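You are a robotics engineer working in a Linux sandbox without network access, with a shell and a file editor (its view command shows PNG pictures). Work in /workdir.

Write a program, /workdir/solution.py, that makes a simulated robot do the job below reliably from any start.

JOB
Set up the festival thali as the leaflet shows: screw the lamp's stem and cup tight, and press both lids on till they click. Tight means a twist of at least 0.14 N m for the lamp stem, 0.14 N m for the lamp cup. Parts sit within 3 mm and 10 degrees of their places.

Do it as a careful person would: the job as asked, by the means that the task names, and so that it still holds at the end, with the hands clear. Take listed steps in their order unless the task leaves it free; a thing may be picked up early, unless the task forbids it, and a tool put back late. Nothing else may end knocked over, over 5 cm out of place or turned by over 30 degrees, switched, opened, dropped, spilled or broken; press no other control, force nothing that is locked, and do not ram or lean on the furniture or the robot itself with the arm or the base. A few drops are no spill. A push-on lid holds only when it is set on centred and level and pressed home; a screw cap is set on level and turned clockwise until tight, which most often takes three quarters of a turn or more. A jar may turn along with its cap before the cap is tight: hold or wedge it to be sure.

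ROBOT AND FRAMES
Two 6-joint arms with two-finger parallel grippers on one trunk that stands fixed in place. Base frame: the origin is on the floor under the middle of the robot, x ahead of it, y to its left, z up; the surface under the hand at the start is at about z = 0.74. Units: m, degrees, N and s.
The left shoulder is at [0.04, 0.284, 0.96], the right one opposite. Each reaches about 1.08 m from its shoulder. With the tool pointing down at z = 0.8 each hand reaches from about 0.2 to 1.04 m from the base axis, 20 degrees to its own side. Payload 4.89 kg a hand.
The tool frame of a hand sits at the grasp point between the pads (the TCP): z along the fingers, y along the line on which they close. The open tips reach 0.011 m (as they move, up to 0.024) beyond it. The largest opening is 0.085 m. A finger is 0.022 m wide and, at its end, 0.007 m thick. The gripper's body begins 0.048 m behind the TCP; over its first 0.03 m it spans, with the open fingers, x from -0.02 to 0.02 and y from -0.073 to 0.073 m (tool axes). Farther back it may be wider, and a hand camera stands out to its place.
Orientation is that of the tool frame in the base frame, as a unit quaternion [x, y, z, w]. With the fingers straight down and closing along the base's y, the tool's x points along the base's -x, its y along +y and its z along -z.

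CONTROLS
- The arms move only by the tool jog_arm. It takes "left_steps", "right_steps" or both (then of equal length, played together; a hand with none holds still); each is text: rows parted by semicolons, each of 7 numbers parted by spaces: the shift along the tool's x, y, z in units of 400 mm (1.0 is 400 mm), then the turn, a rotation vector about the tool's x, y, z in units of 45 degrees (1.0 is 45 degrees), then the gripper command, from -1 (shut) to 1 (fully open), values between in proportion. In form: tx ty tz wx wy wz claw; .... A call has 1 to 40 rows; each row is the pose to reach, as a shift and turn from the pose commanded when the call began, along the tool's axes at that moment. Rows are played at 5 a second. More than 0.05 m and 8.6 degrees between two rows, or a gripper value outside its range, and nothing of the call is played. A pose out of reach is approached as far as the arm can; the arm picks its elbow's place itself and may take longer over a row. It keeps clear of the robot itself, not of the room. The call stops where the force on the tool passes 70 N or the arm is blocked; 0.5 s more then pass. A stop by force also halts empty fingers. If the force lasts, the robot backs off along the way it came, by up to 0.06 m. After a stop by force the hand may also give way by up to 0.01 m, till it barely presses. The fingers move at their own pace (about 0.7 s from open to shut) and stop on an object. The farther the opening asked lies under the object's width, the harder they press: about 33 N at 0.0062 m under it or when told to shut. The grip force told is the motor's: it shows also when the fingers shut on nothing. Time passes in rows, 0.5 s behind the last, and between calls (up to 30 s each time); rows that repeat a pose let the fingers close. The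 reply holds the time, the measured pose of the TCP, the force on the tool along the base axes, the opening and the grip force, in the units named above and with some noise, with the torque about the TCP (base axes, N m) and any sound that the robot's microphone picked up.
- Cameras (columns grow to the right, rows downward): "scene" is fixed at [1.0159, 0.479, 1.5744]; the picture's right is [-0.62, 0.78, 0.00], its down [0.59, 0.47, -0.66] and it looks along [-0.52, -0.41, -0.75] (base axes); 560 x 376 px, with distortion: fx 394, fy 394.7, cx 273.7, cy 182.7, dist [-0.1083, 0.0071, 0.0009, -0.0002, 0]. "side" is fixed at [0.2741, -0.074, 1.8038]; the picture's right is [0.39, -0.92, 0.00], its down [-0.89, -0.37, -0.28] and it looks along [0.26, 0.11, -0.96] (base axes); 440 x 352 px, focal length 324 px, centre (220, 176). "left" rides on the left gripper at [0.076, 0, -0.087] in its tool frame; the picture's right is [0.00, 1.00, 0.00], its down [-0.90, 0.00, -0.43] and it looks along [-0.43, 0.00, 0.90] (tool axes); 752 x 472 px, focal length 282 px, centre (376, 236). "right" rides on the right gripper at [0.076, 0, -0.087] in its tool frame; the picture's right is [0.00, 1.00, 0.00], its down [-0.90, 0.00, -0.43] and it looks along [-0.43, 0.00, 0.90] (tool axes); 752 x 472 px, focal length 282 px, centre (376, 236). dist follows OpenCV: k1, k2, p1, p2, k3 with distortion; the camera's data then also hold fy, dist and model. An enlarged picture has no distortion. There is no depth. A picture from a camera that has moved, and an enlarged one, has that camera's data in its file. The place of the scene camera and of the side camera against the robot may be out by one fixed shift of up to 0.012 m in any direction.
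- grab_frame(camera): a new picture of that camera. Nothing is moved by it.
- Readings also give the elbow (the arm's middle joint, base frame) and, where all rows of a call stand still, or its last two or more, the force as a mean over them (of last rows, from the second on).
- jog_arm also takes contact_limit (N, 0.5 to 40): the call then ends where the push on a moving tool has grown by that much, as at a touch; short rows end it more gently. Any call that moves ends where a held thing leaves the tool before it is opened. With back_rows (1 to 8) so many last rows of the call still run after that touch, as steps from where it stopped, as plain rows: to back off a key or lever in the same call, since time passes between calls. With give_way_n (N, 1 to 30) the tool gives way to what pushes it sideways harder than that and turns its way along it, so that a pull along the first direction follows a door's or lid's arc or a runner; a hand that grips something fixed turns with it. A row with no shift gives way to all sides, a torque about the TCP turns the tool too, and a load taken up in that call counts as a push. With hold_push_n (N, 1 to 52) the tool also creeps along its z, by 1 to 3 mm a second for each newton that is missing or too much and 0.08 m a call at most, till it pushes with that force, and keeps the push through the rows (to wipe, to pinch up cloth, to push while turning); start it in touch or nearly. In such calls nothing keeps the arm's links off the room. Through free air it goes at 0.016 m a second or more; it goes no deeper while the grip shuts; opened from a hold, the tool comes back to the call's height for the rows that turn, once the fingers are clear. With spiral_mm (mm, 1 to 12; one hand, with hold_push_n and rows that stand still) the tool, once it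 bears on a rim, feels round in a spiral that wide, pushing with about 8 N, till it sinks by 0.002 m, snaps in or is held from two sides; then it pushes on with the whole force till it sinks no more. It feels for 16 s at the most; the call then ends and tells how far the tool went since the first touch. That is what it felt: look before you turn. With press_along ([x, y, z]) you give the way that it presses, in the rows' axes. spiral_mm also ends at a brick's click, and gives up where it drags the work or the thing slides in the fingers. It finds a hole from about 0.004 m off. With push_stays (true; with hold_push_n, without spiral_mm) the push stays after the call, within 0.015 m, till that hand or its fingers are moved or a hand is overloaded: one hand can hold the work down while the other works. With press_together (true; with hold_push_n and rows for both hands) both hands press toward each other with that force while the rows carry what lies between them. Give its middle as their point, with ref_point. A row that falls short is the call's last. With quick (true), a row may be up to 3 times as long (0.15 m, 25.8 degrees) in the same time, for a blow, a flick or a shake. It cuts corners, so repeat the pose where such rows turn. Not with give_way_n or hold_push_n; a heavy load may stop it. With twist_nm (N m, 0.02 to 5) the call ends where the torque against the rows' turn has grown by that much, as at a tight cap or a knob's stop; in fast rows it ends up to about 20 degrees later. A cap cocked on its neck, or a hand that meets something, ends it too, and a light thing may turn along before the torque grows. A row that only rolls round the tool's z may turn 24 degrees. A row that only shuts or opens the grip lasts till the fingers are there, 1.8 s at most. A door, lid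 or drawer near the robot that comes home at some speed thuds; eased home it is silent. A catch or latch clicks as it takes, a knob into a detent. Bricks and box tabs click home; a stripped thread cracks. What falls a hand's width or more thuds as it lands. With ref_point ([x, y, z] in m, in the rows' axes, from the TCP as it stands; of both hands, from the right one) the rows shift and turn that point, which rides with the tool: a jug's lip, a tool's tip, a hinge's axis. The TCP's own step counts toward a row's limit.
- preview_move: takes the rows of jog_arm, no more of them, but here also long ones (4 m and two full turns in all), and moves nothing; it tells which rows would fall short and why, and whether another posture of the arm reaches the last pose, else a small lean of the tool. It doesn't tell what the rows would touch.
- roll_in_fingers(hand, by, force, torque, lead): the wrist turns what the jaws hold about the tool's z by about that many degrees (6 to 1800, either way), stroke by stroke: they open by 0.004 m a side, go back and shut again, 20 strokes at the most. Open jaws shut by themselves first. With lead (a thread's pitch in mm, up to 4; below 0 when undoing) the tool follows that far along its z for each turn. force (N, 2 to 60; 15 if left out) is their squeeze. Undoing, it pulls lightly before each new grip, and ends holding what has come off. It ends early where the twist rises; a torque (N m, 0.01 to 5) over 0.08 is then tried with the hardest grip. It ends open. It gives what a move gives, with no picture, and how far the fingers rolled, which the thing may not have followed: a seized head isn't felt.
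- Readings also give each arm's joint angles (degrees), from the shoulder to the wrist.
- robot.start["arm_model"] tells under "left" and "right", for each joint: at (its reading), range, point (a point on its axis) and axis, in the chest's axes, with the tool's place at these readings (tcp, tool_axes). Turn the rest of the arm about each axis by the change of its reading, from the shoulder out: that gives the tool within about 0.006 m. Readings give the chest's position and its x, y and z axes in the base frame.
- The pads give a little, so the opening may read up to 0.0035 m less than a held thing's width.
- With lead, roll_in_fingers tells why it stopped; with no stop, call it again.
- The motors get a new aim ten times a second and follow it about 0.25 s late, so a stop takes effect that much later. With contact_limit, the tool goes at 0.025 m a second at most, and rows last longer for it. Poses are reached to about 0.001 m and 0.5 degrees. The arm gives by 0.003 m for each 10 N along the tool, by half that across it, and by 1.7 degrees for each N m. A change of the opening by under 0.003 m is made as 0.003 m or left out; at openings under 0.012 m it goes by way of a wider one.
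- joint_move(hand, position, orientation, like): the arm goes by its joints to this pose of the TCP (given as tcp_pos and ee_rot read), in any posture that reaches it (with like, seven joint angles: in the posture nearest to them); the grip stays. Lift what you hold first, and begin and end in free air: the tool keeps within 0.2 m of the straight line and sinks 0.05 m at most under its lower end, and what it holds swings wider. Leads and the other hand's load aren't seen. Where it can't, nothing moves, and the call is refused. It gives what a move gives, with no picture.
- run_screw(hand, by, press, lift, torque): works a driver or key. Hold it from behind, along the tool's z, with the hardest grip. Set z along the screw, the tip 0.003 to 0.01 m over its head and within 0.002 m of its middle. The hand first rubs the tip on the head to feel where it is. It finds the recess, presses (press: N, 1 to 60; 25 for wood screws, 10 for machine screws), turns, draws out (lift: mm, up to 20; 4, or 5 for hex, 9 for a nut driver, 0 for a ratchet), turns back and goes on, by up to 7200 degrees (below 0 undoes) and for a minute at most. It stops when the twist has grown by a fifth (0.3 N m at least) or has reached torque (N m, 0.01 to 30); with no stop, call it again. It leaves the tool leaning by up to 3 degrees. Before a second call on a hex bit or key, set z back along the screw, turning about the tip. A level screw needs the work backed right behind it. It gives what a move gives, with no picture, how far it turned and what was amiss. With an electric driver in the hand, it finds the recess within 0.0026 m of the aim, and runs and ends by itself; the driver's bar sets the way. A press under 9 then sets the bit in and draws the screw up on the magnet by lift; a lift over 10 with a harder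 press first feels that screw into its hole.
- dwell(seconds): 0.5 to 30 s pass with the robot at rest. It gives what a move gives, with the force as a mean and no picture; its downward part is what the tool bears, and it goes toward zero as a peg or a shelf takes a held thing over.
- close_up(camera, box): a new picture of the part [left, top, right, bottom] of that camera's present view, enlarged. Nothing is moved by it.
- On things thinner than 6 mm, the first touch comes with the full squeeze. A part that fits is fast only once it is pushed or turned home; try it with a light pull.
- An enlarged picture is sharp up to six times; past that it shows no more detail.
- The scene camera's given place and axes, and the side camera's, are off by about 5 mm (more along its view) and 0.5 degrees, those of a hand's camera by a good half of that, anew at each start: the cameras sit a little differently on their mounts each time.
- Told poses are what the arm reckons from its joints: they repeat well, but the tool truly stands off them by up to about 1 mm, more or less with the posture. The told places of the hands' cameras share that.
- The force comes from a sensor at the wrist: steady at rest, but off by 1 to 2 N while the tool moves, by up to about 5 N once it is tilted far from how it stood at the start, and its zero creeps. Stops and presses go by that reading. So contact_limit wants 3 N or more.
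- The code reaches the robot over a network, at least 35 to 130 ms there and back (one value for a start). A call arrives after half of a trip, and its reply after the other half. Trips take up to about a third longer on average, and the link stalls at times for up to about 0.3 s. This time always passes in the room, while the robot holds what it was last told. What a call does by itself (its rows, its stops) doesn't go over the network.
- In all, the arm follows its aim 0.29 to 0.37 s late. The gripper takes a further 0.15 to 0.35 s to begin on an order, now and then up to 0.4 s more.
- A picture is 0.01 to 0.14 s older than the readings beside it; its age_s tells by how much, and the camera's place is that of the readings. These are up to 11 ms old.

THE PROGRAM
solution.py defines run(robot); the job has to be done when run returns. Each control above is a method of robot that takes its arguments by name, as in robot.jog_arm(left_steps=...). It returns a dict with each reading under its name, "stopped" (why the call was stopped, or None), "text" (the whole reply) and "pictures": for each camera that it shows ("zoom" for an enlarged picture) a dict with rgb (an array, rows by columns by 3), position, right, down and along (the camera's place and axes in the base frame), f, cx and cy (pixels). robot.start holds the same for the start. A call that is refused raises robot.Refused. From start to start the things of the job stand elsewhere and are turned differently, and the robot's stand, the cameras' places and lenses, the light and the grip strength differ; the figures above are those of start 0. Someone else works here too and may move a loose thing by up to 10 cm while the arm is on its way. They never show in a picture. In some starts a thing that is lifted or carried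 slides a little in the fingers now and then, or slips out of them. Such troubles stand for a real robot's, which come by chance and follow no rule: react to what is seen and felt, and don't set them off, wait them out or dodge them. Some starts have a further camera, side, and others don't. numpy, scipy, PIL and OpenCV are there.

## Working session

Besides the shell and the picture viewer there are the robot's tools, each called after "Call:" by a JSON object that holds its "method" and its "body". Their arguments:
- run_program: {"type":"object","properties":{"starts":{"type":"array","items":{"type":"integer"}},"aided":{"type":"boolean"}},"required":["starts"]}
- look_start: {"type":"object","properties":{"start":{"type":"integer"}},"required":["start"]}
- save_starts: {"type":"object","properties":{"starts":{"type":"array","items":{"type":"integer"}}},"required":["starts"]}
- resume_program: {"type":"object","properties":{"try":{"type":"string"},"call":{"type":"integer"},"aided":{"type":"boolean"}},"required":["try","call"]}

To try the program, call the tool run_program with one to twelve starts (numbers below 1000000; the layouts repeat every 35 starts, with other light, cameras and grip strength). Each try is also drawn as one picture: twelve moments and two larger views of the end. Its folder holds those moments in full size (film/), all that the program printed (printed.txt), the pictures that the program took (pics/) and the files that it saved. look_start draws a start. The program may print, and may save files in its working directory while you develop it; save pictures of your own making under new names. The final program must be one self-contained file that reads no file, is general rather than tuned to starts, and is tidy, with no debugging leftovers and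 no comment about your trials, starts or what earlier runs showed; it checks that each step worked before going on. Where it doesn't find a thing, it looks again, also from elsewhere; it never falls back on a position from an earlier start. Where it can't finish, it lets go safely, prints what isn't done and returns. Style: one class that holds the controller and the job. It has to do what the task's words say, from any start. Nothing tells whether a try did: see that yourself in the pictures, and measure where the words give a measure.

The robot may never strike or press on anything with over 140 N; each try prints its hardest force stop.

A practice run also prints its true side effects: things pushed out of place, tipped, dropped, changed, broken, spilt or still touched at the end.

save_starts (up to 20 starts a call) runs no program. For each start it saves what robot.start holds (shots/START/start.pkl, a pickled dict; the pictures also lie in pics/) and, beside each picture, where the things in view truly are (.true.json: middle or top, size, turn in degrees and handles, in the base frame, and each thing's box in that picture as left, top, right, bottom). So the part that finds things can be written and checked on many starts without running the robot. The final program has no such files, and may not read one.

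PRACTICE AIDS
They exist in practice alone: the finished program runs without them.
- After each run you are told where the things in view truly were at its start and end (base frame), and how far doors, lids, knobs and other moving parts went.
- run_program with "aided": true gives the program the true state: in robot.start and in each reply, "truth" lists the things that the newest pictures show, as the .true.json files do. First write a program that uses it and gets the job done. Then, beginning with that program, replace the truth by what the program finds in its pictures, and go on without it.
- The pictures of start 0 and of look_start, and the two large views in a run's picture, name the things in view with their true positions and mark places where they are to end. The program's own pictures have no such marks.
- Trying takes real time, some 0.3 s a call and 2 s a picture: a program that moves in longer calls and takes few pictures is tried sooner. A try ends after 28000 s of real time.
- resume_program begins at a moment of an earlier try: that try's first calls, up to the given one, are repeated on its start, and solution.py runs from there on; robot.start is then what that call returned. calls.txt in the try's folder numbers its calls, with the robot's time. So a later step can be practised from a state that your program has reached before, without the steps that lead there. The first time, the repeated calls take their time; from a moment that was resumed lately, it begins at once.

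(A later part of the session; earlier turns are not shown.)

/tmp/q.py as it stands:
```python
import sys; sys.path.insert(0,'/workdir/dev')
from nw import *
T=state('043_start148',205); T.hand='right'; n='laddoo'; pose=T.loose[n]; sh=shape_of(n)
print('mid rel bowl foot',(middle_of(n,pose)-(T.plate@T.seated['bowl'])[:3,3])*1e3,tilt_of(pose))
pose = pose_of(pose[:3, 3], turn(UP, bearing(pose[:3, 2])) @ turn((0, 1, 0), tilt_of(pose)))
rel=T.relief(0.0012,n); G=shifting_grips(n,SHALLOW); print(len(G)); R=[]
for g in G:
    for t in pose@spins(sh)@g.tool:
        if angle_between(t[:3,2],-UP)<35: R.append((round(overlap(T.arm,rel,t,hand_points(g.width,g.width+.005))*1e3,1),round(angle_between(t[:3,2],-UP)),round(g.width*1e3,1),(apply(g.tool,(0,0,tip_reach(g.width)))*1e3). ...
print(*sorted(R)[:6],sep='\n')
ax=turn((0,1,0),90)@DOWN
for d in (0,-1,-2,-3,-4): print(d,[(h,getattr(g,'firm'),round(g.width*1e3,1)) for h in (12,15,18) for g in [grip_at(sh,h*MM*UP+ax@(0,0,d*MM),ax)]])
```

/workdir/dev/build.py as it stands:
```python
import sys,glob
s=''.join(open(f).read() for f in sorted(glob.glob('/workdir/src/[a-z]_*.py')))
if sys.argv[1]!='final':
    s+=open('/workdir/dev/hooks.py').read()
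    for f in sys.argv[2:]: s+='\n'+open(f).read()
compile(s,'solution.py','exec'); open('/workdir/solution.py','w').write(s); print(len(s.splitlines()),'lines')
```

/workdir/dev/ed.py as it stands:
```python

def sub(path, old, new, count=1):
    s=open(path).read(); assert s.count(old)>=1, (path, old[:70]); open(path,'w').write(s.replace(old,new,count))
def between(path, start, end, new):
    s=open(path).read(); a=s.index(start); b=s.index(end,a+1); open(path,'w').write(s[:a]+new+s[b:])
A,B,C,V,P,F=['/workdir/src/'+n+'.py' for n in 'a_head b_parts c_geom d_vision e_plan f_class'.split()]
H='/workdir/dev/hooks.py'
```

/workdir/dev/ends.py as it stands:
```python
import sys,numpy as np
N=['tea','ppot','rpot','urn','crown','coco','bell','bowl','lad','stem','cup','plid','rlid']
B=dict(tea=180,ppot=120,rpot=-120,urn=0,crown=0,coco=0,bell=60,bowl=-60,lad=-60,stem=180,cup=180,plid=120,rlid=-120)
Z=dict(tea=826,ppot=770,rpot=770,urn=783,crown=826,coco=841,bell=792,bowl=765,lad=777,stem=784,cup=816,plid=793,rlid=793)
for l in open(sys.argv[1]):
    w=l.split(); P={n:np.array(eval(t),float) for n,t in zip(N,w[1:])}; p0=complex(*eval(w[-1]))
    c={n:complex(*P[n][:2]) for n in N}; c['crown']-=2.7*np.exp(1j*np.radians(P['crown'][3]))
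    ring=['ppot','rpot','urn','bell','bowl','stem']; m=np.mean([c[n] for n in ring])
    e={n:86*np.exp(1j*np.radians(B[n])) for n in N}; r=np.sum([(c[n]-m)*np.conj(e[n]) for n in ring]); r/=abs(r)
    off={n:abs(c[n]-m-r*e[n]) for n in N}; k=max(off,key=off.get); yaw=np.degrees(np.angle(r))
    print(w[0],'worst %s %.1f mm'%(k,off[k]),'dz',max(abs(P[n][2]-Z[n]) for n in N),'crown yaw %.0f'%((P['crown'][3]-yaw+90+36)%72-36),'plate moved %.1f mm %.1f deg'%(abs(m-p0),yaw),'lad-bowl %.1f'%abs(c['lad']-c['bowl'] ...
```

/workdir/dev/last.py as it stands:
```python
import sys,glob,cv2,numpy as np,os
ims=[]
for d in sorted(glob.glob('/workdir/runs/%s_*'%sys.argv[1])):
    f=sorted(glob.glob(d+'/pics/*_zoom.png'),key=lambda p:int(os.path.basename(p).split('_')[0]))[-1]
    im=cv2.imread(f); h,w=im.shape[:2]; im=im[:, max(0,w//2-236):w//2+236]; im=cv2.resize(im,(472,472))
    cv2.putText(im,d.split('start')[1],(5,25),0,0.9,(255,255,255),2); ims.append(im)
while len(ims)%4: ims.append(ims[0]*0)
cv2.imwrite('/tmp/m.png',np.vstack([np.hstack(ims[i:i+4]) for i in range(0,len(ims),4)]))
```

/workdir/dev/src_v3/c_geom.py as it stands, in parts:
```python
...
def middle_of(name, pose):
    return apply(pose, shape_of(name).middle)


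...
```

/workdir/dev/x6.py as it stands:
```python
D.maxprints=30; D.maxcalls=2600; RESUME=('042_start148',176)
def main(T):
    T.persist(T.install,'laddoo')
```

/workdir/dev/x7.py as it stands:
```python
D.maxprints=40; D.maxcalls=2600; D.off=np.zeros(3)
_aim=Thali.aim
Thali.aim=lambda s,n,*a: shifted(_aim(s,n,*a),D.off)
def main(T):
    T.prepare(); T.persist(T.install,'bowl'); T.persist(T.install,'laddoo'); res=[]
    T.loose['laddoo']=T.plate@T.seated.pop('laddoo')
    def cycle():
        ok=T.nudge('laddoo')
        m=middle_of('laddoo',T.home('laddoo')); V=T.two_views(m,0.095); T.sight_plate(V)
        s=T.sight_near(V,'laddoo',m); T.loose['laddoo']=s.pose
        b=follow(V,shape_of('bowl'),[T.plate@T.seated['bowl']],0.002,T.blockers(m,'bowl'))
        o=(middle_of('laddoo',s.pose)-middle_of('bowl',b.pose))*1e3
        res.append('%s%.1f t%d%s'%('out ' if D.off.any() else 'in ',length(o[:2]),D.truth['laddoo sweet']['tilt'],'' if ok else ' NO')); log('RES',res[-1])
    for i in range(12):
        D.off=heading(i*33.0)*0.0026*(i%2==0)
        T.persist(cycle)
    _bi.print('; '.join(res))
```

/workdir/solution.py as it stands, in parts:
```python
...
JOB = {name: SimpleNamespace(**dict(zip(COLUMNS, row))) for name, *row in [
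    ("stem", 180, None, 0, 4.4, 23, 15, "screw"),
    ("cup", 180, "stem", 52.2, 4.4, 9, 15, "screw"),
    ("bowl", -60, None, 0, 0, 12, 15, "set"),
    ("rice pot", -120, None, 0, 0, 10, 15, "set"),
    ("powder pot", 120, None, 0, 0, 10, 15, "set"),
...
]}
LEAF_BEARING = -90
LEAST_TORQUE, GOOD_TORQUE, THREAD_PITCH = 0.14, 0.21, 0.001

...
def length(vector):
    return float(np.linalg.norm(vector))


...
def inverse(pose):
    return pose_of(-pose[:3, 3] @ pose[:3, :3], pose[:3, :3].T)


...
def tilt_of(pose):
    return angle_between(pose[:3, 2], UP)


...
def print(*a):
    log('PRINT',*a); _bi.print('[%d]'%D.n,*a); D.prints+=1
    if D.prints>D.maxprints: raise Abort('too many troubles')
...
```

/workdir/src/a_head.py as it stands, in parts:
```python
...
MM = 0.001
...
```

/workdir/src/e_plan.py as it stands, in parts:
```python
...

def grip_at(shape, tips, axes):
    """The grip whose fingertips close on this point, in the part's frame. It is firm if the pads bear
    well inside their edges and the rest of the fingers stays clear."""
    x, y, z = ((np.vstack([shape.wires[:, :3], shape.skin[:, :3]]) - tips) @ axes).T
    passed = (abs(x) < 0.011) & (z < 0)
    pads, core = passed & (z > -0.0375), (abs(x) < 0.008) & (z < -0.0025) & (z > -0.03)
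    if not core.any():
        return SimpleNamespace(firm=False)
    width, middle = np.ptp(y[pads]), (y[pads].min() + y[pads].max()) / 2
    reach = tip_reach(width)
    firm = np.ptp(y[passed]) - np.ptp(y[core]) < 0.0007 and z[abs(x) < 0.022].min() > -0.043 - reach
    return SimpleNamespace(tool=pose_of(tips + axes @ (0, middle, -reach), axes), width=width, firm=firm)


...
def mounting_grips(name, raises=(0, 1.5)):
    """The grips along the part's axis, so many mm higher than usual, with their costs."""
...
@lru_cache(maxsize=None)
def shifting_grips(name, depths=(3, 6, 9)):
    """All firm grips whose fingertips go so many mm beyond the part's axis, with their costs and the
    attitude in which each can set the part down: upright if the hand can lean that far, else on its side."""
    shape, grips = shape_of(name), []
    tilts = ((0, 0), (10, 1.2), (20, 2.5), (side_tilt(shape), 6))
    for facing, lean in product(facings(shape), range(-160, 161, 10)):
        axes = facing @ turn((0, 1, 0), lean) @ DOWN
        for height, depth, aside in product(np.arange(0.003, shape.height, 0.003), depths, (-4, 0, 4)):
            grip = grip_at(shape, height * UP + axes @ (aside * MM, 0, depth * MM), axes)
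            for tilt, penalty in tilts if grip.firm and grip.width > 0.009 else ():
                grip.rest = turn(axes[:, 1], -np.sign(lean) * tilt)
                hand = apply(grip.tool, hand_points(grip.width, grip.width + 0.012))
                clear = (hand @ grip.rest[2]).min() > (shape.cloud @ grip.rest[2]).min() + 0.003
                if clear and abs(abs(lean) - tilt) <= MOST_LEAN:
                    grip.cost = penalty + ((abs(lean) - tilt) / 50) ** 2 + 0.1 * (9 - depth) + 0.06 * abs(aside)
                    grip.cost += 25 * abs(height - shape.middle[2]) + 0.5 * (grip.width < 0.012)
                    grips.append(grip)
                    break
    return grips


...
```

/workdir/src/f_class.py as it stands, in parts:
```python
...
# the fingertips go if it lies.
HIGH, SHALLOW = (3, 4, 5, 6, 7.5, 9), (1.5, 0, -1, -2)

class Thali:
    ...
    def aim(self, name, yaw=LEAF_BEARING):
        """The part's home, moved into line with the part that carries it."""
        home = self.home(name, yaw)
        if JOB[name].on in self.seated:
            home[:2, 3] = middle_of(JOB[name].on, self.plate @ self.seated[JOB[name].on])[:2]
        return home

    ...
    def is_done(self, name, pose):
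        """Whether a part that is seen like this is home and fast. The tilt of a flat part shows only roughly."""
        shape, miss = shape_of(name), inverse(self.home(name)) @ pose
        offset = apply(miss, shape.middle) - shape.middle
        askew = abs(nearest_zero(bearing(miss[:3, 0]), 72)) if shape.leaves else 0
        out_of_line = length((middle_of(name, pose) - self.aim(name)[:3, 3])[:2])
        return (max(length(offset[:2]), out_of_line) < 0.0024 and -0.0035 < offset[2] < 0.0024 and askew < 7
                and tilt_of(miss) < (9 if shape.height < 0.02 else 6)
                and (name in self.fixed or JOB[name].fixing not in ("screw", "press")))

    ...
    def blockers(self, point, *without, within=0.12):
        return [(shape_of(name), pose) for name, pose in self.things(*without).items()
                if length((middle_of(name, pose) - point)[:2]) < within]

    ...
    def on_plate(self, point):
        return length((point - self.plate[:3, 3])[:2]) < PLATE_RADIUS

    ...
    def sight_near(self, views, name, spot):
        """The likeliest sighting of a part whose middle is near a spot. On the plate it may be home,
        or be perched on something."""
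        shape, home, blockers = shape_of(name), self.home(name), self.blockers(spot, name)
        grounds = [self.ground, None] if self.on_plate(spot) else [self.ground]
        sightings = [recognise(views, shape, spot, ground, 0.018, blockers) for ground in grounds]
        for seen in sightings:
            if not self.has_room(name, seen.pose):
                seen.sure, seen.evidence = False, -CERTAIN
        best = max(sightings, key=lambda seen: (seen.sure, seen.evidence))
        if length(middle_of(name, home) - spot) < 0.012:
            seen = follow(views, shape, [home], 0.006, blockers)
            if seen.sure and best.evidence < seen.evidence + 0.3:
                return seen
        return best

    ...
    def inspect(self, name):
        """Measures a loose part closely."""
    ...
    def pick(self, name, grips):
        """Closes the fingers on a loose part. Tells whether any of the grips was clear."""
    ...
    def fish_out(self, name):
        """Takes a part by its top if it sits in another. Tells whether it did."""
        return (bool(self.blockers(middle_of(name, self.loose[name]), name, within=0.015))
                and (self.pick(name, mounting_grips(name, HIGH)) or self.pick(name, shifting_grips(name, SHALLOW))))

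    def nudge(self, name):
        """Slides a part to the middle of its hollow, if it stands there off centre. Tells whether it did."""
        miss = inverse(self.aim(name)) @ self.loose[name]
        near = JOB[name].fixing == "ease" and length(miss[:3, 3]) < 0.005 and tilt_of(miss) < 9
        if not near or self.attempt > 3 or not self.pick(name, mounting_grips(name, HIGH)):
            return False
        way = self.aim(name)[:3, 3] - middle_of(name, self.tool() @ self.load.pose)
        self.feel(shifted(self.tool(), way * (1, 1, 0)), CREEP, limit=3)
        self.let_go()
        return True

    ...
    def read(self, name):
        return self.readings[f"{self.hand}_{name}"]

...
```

View /tmp/m.png

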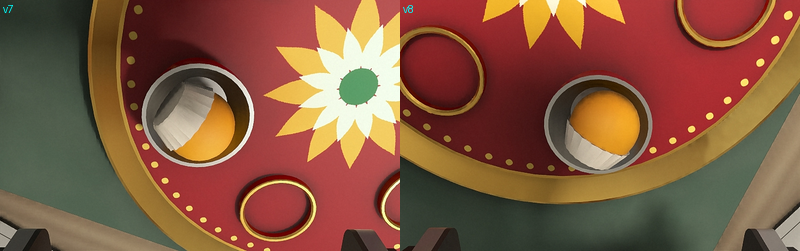

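```bash
cd /workdir && cat > /tmp/e.py <<'E'
import sys; sys.path.insert(0,'/workdir/dev')
from ed import *
sub(P,'''def grip_at(shape, tips, axes):
    """The grip whose fingertips close on this point, in the part's frame. It is firm if the pads bear
    well inside their edges and the rest of the fingers stays clear."""''','''def grip_at(shape, tips, axes, taper=0.0007):
    """The grip whose fingertips close on this point, in the part's frame. It is firm if the part narrows by
    less than the taper from the pads' edges inward, and the rest of the fingers stays clear."""''')
sub(P,"np.ptp(y[core]) < 0.0007 and","np.ptp(y[core]) < taper and")
sub(P,"def shifting_grips(name, depths=(3, 6, 9)):","def shifting_grips(name, depths=(3, 6, 9), taper=0.0007):")
sub(P,"(aside * MM, 0, depth * MM), axes)","(aside * MM, 0, depth * MM), axes, taper)")
sub(F,"(1.5, 0, -1, -2)","(1, -1, -2.5, -3.5, -4.5, -6)")
between(F,"        return (bool(self.blockers(middle_of(name, self.loose[name]), name, within=0.015))","    def nudge",'''        if not self.blockers(middle_of(name, self.loose[name]), name, within=0.015):
            return False
        return self.pick(name, mounting_grips(name, HIGH)) or self.pick(name, shifting_grips(name, SHALLOW, 0.003))

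''')
E
python3 /tmp/e.py; python3 /tmp/q.py | head -6; python3 dev/build.py dev dev/x6.py
```

```text
mid rel bowl foot [ 3.406  2.093 20.243] 94.10581214236748
1256
(-1.7, 4, np.float64(28.2), [-4.5, 0.0, -1.0])
(-1.7, 4, np.float64(28.2), [4.5, -0.0, -1.0])
(-0.7, 4, np.float64(28.2), [-3.5, 0.0, -1.0])
(-0.7, 4, np.float64(28.2), [3.5, -0.0, -1.0])
2116 lines
```

Call:
{"method": "resume_program", "body": {"try": "042_start148", "call": 176, "aided": true}}

```text
start 148: the program ran to its end; ended at 575 s after 137 calls; force stops 0; side effects: none; picture: runs/044_start148/film.png
truly, at the start (base frame, m): tea light middle [0.585, -0.347, 0.748], turned -143.0 degrees; powder pot middle [0.476, -0.209, 0.765], turned 169.0 degrees; rice pot middle [0.729, 0.5, 0.765], turned 104.0 degrees; copper urn middle [0.715, -0.085, 0.778], turned -90.0 degrees; leaf crown middle [0.464, 0.358, 0.771], turned -176.0 degrees; model coconut middle [0.74, -0.16, 0.775], turned 5.0 degrees; hand bell middle [0.714, -0.269, 0.787], turned 80.0 degrees; sweet bowl middle [0.498, 0.569, 0.751], turned -121.0 degrees; laddoo sweet middle [0.591, -0.133, 0.767], turned -58.0 degrees; lamp stem middle [0.803, 0.453, 0.758], turned 21.0 degrees; lamp cup middle [0.55, 0.345, 0.758], turned 107.0 degrees; powder pot lid middle [0.496, 0.464, 0.762], turned -170.0 degrees; rice pot lid middle [0.604, -0.268, 0.762], turned 6.0 degrees; thali plate middle [0.635, 0.12, 0.757], turned -90.0 degrees; green project board middle [0.625, 0.12, 0.744], turned -90.0 degrees; thali leaflet middle [0.956, 0.111, 0.873], turned -106.0 degrees
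truly, at the end (base frame, m): tea light middle [0.585, -0.347, 0.748], turned -143.0 degrees; powder pot middle [0.476, -0.209, 0.765], turned 169.0 degrees; rice pot middle [0.729, 0.5, 0.765], turned 104.0 degrees; copper urn middle [0.715, -0.085, 0.778], turned -90.0 degrees; leaf crown middle [0.464, 0.358, 0.771], turned -176.0 degrees; model coconut middle [0.74, -0.16, 0.775], turned 5.0 degrees; hand bell middle [0.714, -0.269, 0.787], turned 80.0 degrees; sweet bowl middle [0.678, 0.046, 0.765], turned -148.0 degrees; laddoo sweet middle [0.678, 0.047, 0.777], turned -168.0 degrees; lamp stem middle [0.803, 0.453, 0.758], turned 21.0 degrees; lamp cup middle [0.55, 0.345, 0.758], turned 107.0 degrees; powder pot lid middle [0.496, 0.464, 0.762], turned -170.0 degrees; rice pot lid middle [0.604, -0.268, 0.762], turned 6.0 degrees; thali plate middle [0.635, 0.12, 0.757], turned -90.0 degrees; green project board middle [0.625, 0.12, 0.744], turned -90.0 degrees; thali leaflet middle [0.956, 0.111, 0.873], turned -106.0 degrees
[182] laddoo: it is not home
[189] laddoo: it has moved
[198] laddoo: it has moved
[234] laddoo: it is not home
```

```bash
cd /workdir; grep "grip l\|closed\|PRINT\|held\|SEATED\|lowered\|set_aside" runs/044_start148/log.txt | cut -c1-5,16-120 | tr -s ' '; grep -B1 "has moved" runs/044_start148/log.txt | grep fol | cut -c16- | tr -s ' '; grep -B3 "234.*PRINT" runs/044_start148/log.txt | cut -c16- | tr -s ' '; python3 dev/build.py dev dev/x7.py
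```

```text
 182 PRINT laddoo: it is not home
 184 grip lean 0 slope 0.00 w 35.4 open 53 twist 57 phi 0 rest None
 189 PRINT laddoo: it has moved
 193 grip lean 0 slope 0.00 w 35.4 open 53 twist 42 phi 0 rest None
 198 PRINT laddoo: it has moved
 202 grip lean 0 slope 0.00 w 35.4 open 53 twist -18 phi 0 rest None
 223 jog {} [680.2 45.9 803.9] F [-0.4, -0.4, 0.7] w 0.0412 0.1 | stopped in row 3 (right hand): the held
 225 closed 0.0328 3.7 for 35.4
 226 held [-0.6 -0.1 40.6] lean 0.3 bias -0.0
 234 PRINT laddoo: it is not home
 240 grip lean 22 slope 0.00 w 33.3 open 51 twist 144 phi 70 rest 10
 262 closed 0.0316 5.0 for 33.3
 263 held [-9.7 -0.3 34.3] lean 70.6 bias -0.5
 263 set_aside right
 272 held [-9. -0.1 33.6] lean 70.6 bias -0.5
 282 grip lean 0 slope 0.00 w 35.4 open 53 twist 6 phi 0 rest None
 295 closed 0.0352 2.7 for 35.4
 296 held [-0.6 -0.1 38.2] lean 0.0 bias -0.6
 300 held [-0.2 0. 37.9] lean 0.0 bias -0.6
 306 lowered [ 0.3 -0.3 -0.2] True
 313 SEATED laddoo [-1.1 -0.2 1. ] tilt 0.0
 fol laddoo v5 e0.60 p0.98 ev0.51 sure 3 [677. 48.6 787.7] tilt 0 err [-4. 0.6 10.7] true tilt 95
 fol laddoo v7 e0.55 p0.77 ev0.38 sure 3 [677.7 48.3 785.9] tilt 0 err [-3.3 0.3 8.9] true tilt 95
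 rec laddoo v12 e0.75 p1.53 ev0.84 sure 6 [679.7 48. 776. ] tilt 90 err [ 0.7 1. -1. ] true tilt 92
 rec laddoo v12 e0.79 p1.55 ev0.80 sure 6 [679.2 47.7 777.8] tilt 91 err [0.2 0.7 0.8] true tilt 92
 fol laddoo v12 e0.58 p0.70 ev0.42 sure 3 [678.7 46.1 780.3] tilt 0 err [-0.3 -0.9 3.3] true tilt 92
PRINT laddoo: it is not home
2130 lines
```

Call:
{"method": "run_program", "body": {"starts": [352,364,148], "aided": true}}

```text
start 352: the program ran to its end; ended at 720 s after 449 calls; force stops 0; side effects: none; picture: runs/045_start352/film.png
truly, at the start (base frame, m): tea light middle [0.377, -0.43, 0.748], turned -114.0 degrees; powder pot middle [0.528, -0.265, 0.765], turned -123.0 degrees; rice pot middle [0.35, 0.414, 0.761], turned -99.0 degrees; copper urn middle [0.707, -0.248, 0.773], turned -100.0 degrees; leaf crown middle [0.343, 0.344, 0.762], turned -94.0 degrees; model coconut middle [0.541, -0.187, 0.775], turned -116.0 degrees; hand bell middle [0.61, -0.353, 0.787], turned 79.0 degrees; sweet bowl middle [0.441, 0.226, 0.76], turned 63.0 degrees; laddoo sweet middle [0.43, -0.305, 0.767], turned 139.0 degrees; lamp stem middle [0.447, 0.296, 0.764], turned -171.0 degrees; lamp cup middle [0.525, 0.305, 0.758], turned -90.0 degrees; powder pot lid middle [0.636, 0.335, 0.762], turned -93.0 degrees; rice pot lid middle [0.638, -0.157, 0.762], turned -4.0 degrees; thali plate middle [0.535, 0.02, 0.757], turned -90.0 degrees; green project board middle [0.525, 0.02, 0.744], turned -90.0 degrees; thali leaflet middle [0.868, 0.052, 0.873], turned -91.0 degrees
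truly, at the end (base frame, m): tea light middle [0.377, -0.43, 0.748], turned -114.0 degrees; powder pot middle [0.528, -0.265, 0.765], turned -123.0 degrees; rice pot middle [0.35, 0.414, 0.761], turned -99.0 degrees; copper urn middle [0.707, -0.248, 0.773], turned -100.0 degrees; leaf crown middle [0.343, 0.344, 0.762], turned -94.0 degrees; model coconut middle [0.476, -0.222, 0.775], turned -121.0 degrees; hand bell middle [0.61, -0.353, 0.787], turned 79.0 degrees; sweet bowl middle [0.578, -0.055, 0.765], turned -16.0 degrees; laddoo sweet middle [0.579, -0.055, 0.777], turned 169.0 degrees; lamp stem middle [0.447, 0.296, 0.764], turned -171.0 degrees; lamp cup middle [0.525, 0.305, 0.758], turned -90.0 degrees; powder pot lid middle [0.636, 0.335, 0.762], turned -93.0 degrees; rice pot lid middle [0.638, -0.157, 0.762], turned -4.0 degrees; thali plate middle [0.535, 0.02, 0.757], turned -90.0 degrees; green project board middle [0.525, 0.02, 0.744], turned -90.0 degrees; thali leaflet middle [0.868, 0.052, 0.873], turned -91.0 degrees
out 2.1 t0; in 0.1 t0; out 3.2 t0; in 0.3 t0; out 2.7 t0; in 0.9 t0; out 2.9 t0; in 0.7 t0; out 2.9 t0; in 0.7 t0; out 1.4 t0; in 0.7 t0

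start 364: the program ran to its end; ended at 814 s after 506 calls; force stops 0; side effects: none; picture: runs/045_start364/film.png
truly, at the start (base frame, m): tea light middle [0.558, -0.166, 0.755], turned 43.0 degrees; powder pot middle [0.652, -0.428, 0.756], turned -177.0 degrees; rice pot middle [0.644, 0.414, 0.765], turned -21.0 degrees; copper urn middle [0.619, -0.297, 0.778], turned 39.0 degrees; leaf crown middle [0.851, 0.348, 0.771], turned -90.0 degrees; model coconut middle [0.725, -0.311, 0.775], turned -99.0 degrees; hand bell middle [0.689, -0.154, 0.787], turned 172.0 degrees; sweet bowl middle [0.554, 0.451, 0.757], turned 71.0 degrees; laddoo sweet middle [0.853, -0.113, 0.767], turned -41.0 degrees; lamp stem middle [0.555, 0.382, 0.758], turned 155.0 degrees; lamp cup middle [0.629, 0.336, 0.758], turned 171.0 degrees; powder pot lid middle [0.676, 0.484, 0.758], turned 129.0 degrees; rice pot lid middle [0.86, -0.288, 0.762], turned 34.0 degrees; thali plate middle [0.735, 0.07, 0.757], turned -90.0 degrees; green project board middle [0.725, 0.07, 0.744], turned -90.0 degrees
truly, at the end (base frame, m): tea light middle [0.557, -0.166, 0.754], turned 43.0 degrees; powder pot middle [0.652, -0.428, 0.756], turned -177.0 degrees; rice pot middle [0.644, 0.414, 0.765], turned -21.0 degrees; copper urn middle [0.619, -0.297, 0.778], turned 39.0 degrees; leaf crown middle [0.851, 0.348, 0.771], turned -90.0 degrees; model coconut middle [0.725, -0.311, 0.775], turned -99.0 degrees; hand bell middle [0.689, -0.154, 0.787], turned 172.0 degrees; sweet bowl middle [0.777, -0.004, 0.765], turned 89.0 degrees; laddoo sweet middle [0.777, -0.004, 0.777], turned -27.0 degrees; lamp stem middle [0.555, 0.382, 0.758], turned 155.0 degrees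; lamp cup middle [0.629, 0.336, 0.758], turned 171.0 degrees; powder pot lid middle [0.676, 0.485, 0.758], turned 129.0 degrees; rice pot lid middle [0.86, -0.288, 0.762], turned 34.0 degrees; thali plate middle [0.735, 0.071, 0.757], turned -90.0 degrees; green project board middle [0.725, 0.07, 0.744], turned -90.0 degrees; thali leaflet middle [1.055, 0.048, 0.873], turned -81.0 degrees
out 1.4 t0; in 0.4 t0; out 2.9 t0; in 0.9 t0; out 2.3 t0; in 0.4 t0; out 2.6 t0; in 0.6 t0; out 3.0 t0; in 0.4 t0; out 3.0 t0; in 0.2 t0

start 148: the program ran to its end; ended at 787 s after 466 calls; force stops 0; side effects: none; picture: runs/045_start148/film.png
truly, at the start (base frame, m): tea light middle [0.585, -0.347, 0.748], turned -143.0 degrees; powder pot middle [0.476, -0.209, 0.765], turned 169.0 degrees; rice pot middle [0.729, 0.5, 0.765], turned 104.0 degrees; copper urn middle [0.715, -0.085, 0.778], turned -90.0 degrees; leaf crown middle [0.464, 0.358, 0.771], turned -176.0 degrees; model coconut middle [0.74, -0.16, 0.775], turned 5.0 degrees; hand bell middle [0.714, -0.269, 0.787], turned 80.0 degrees; sweet bowl middle [0.498, 0.569, 0.751], turned -121.0 degrees; laddoo sweet middle [0.591, -0.133, 0.767], turned -58.0 degrees; lamp stem middle [0.803, 0.453, 0.758], turned 21.0 degrees; lamp cup middle [0.55, 0.345, 0.758], turned 107.0 degrees; powder pot lid middle [0.496, 0.464, 0.762], turned -170.0 degrees; rice pot lid middle [0.604, -0.268, 0.762], turned 6.0 degrees; thali plate middle [0.635, 0.12, 0.757], turned -90.0 degrees; green project board middle [0.625, 0.12, 0.744], turned -90.0 degrees; thali leaflet middle [0.956, 0.111, 0.873], turned -106.0 degrees
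truly, at the end (base frame, m): tea light middle [0.585, -0.347, 0.748], turned -143.0 degrees; powder pot middle [0.476, -0.209, 0.765], turned 169.0 degrees; rice pot middle [0.729, 0.5, 0.765], turned 104.0 degrees; copper urn middle [0.715, -0.085, 0.778], turned -90.0 degrees; leaf crown middle [0.464, 0.358, 0.771], turned -176.0 degrees; model coconut middle [0.74, -0.16, 0.775], turned 5.0 degrees; hand bell middle [0.714, -0.269, 0.787], turned 80.0 degrees; sweet bowl middle [0.678, 0.045, 0.765], turned -140.0 degrees; laddoo sweet middle [0.678, 0.045, 0.777], turned -23.0 degrees; lamp stem middle [0.803, 0.453, 0.758], turned 21.0 degrees; lamp cup middle [0.55, 0.345, 0.758], turned 107.0 degrees; powder pot lid middle [0.496, 0.464, 0.762], turned -170.0 degrees; rice pot lid middle [0.604, -0.268, 0.762], turned 6.0 degrees; thali plate middle [0.635, 0.12, 0.757], turned -90.0 degrees; green project board middle [0.625, 0.12, 0.744], turned -90.0 degrees; thali leaflet middle [0.956, 0.111, 0.873], turned -106.0 degrees
out 2.5 t0; in 1.3 t0; out 3.2 t0; in 0.1 t0; out 3.0 t0; in 0.7 t0; out 2.5 t0; in 0.8 t0; out 3.1 t0; in 0.7 t0; out 2.5 t0; in 0.3 t0
```

```bash
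cd /workdir && cat > /tmp/e.py <<'E'
import sys,re,glob; sys.path.insert(0,'/workdir/dev')
from ed import *
between(F,"        miss = inverse(self.aim(name)) @ self.loose[name]","        way = self.aim(name)",'''        if JOB[name].fixing != "ease" or self.attempt > 4 or not self.on_plate(self.loose[name][:3, 3]):
            return False
        self.inspect(name)
        miss = inverse(self.aim(name)) @ self.loose[name]
        if length(miss[:3, 3]) > 0.005 or tilt_of(miss) > 9 or not self.pick(name, mounting_grips(name, HIGH)):
            return False
''')
sub(F,"if seen.sure and best.evidence < seen.evidence + 0.3:","if seen.sure and (not best.sure or best.evidence < seen.evidence + 0.3 * self.is_done(name, seen.pose)):".replace("(not best.sure or ","").replace("pose)):","pose):"))
sub(F,'''        return (max(length(offset[:2]), out_of_line) < 0.0024 and''','''        leeway = (LEEWAYS.get(name, LEEWAY) + RECHECK_SLACK * (name in self.seated)) * MM
        return (max(length(offset[:2]), out_of_line) < leeway and''')
J=[f for f in glob.glob('/workdir/src/*.py') if 'LEAF_BEARING = -90' in open(f).read()][0]
sub(J,"LEAF_BEARING = -90\n",'''# How far aside, in mm, a part may be seen: as a rule, where nothing centres it, and how much more when
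# it is checked again from farther off.
LEEWAY, LEEWAYS, RECHECK_SLACK = 2.4, {"laddoo": 1.9}, 0.3
LEAF_BEARING = -90
''')
E
python3 /tmp/e.py; grep -n "0.3 \* self.is_done" src/f_class.py; python3 dev/build.py final; awk 'length>120' solution.py; grep -n "FISHING" solution.py; cp solution.py dev/final_v3.py
python3 - <<'E'
import ast,re
s=open('/workdir/solution.py').read(); t=ast.parse(s)
names=[n.name for n in ast.walk(t) if isinstance(n,ast.FunctionDef)]+[x.id for n in t.body if isinstance(n,ast.Assign) for x in ast.walk(n.targets[0]) if isinstance(x,ast.Name)]
print('unused',[n for n in set(names) if len(re.findall(r'\b%s\b'%n,s))<2], 'classes',sum(isinstance(n,ast.ClassDef) for n in ast.walk(t)))
E
```

```text
462:            if seen.sure and best.evidence < seen.evidence + 0.3 * self.is_done(name, seen.pose):
2034 lines
unused ['__init__'] classes 1
```

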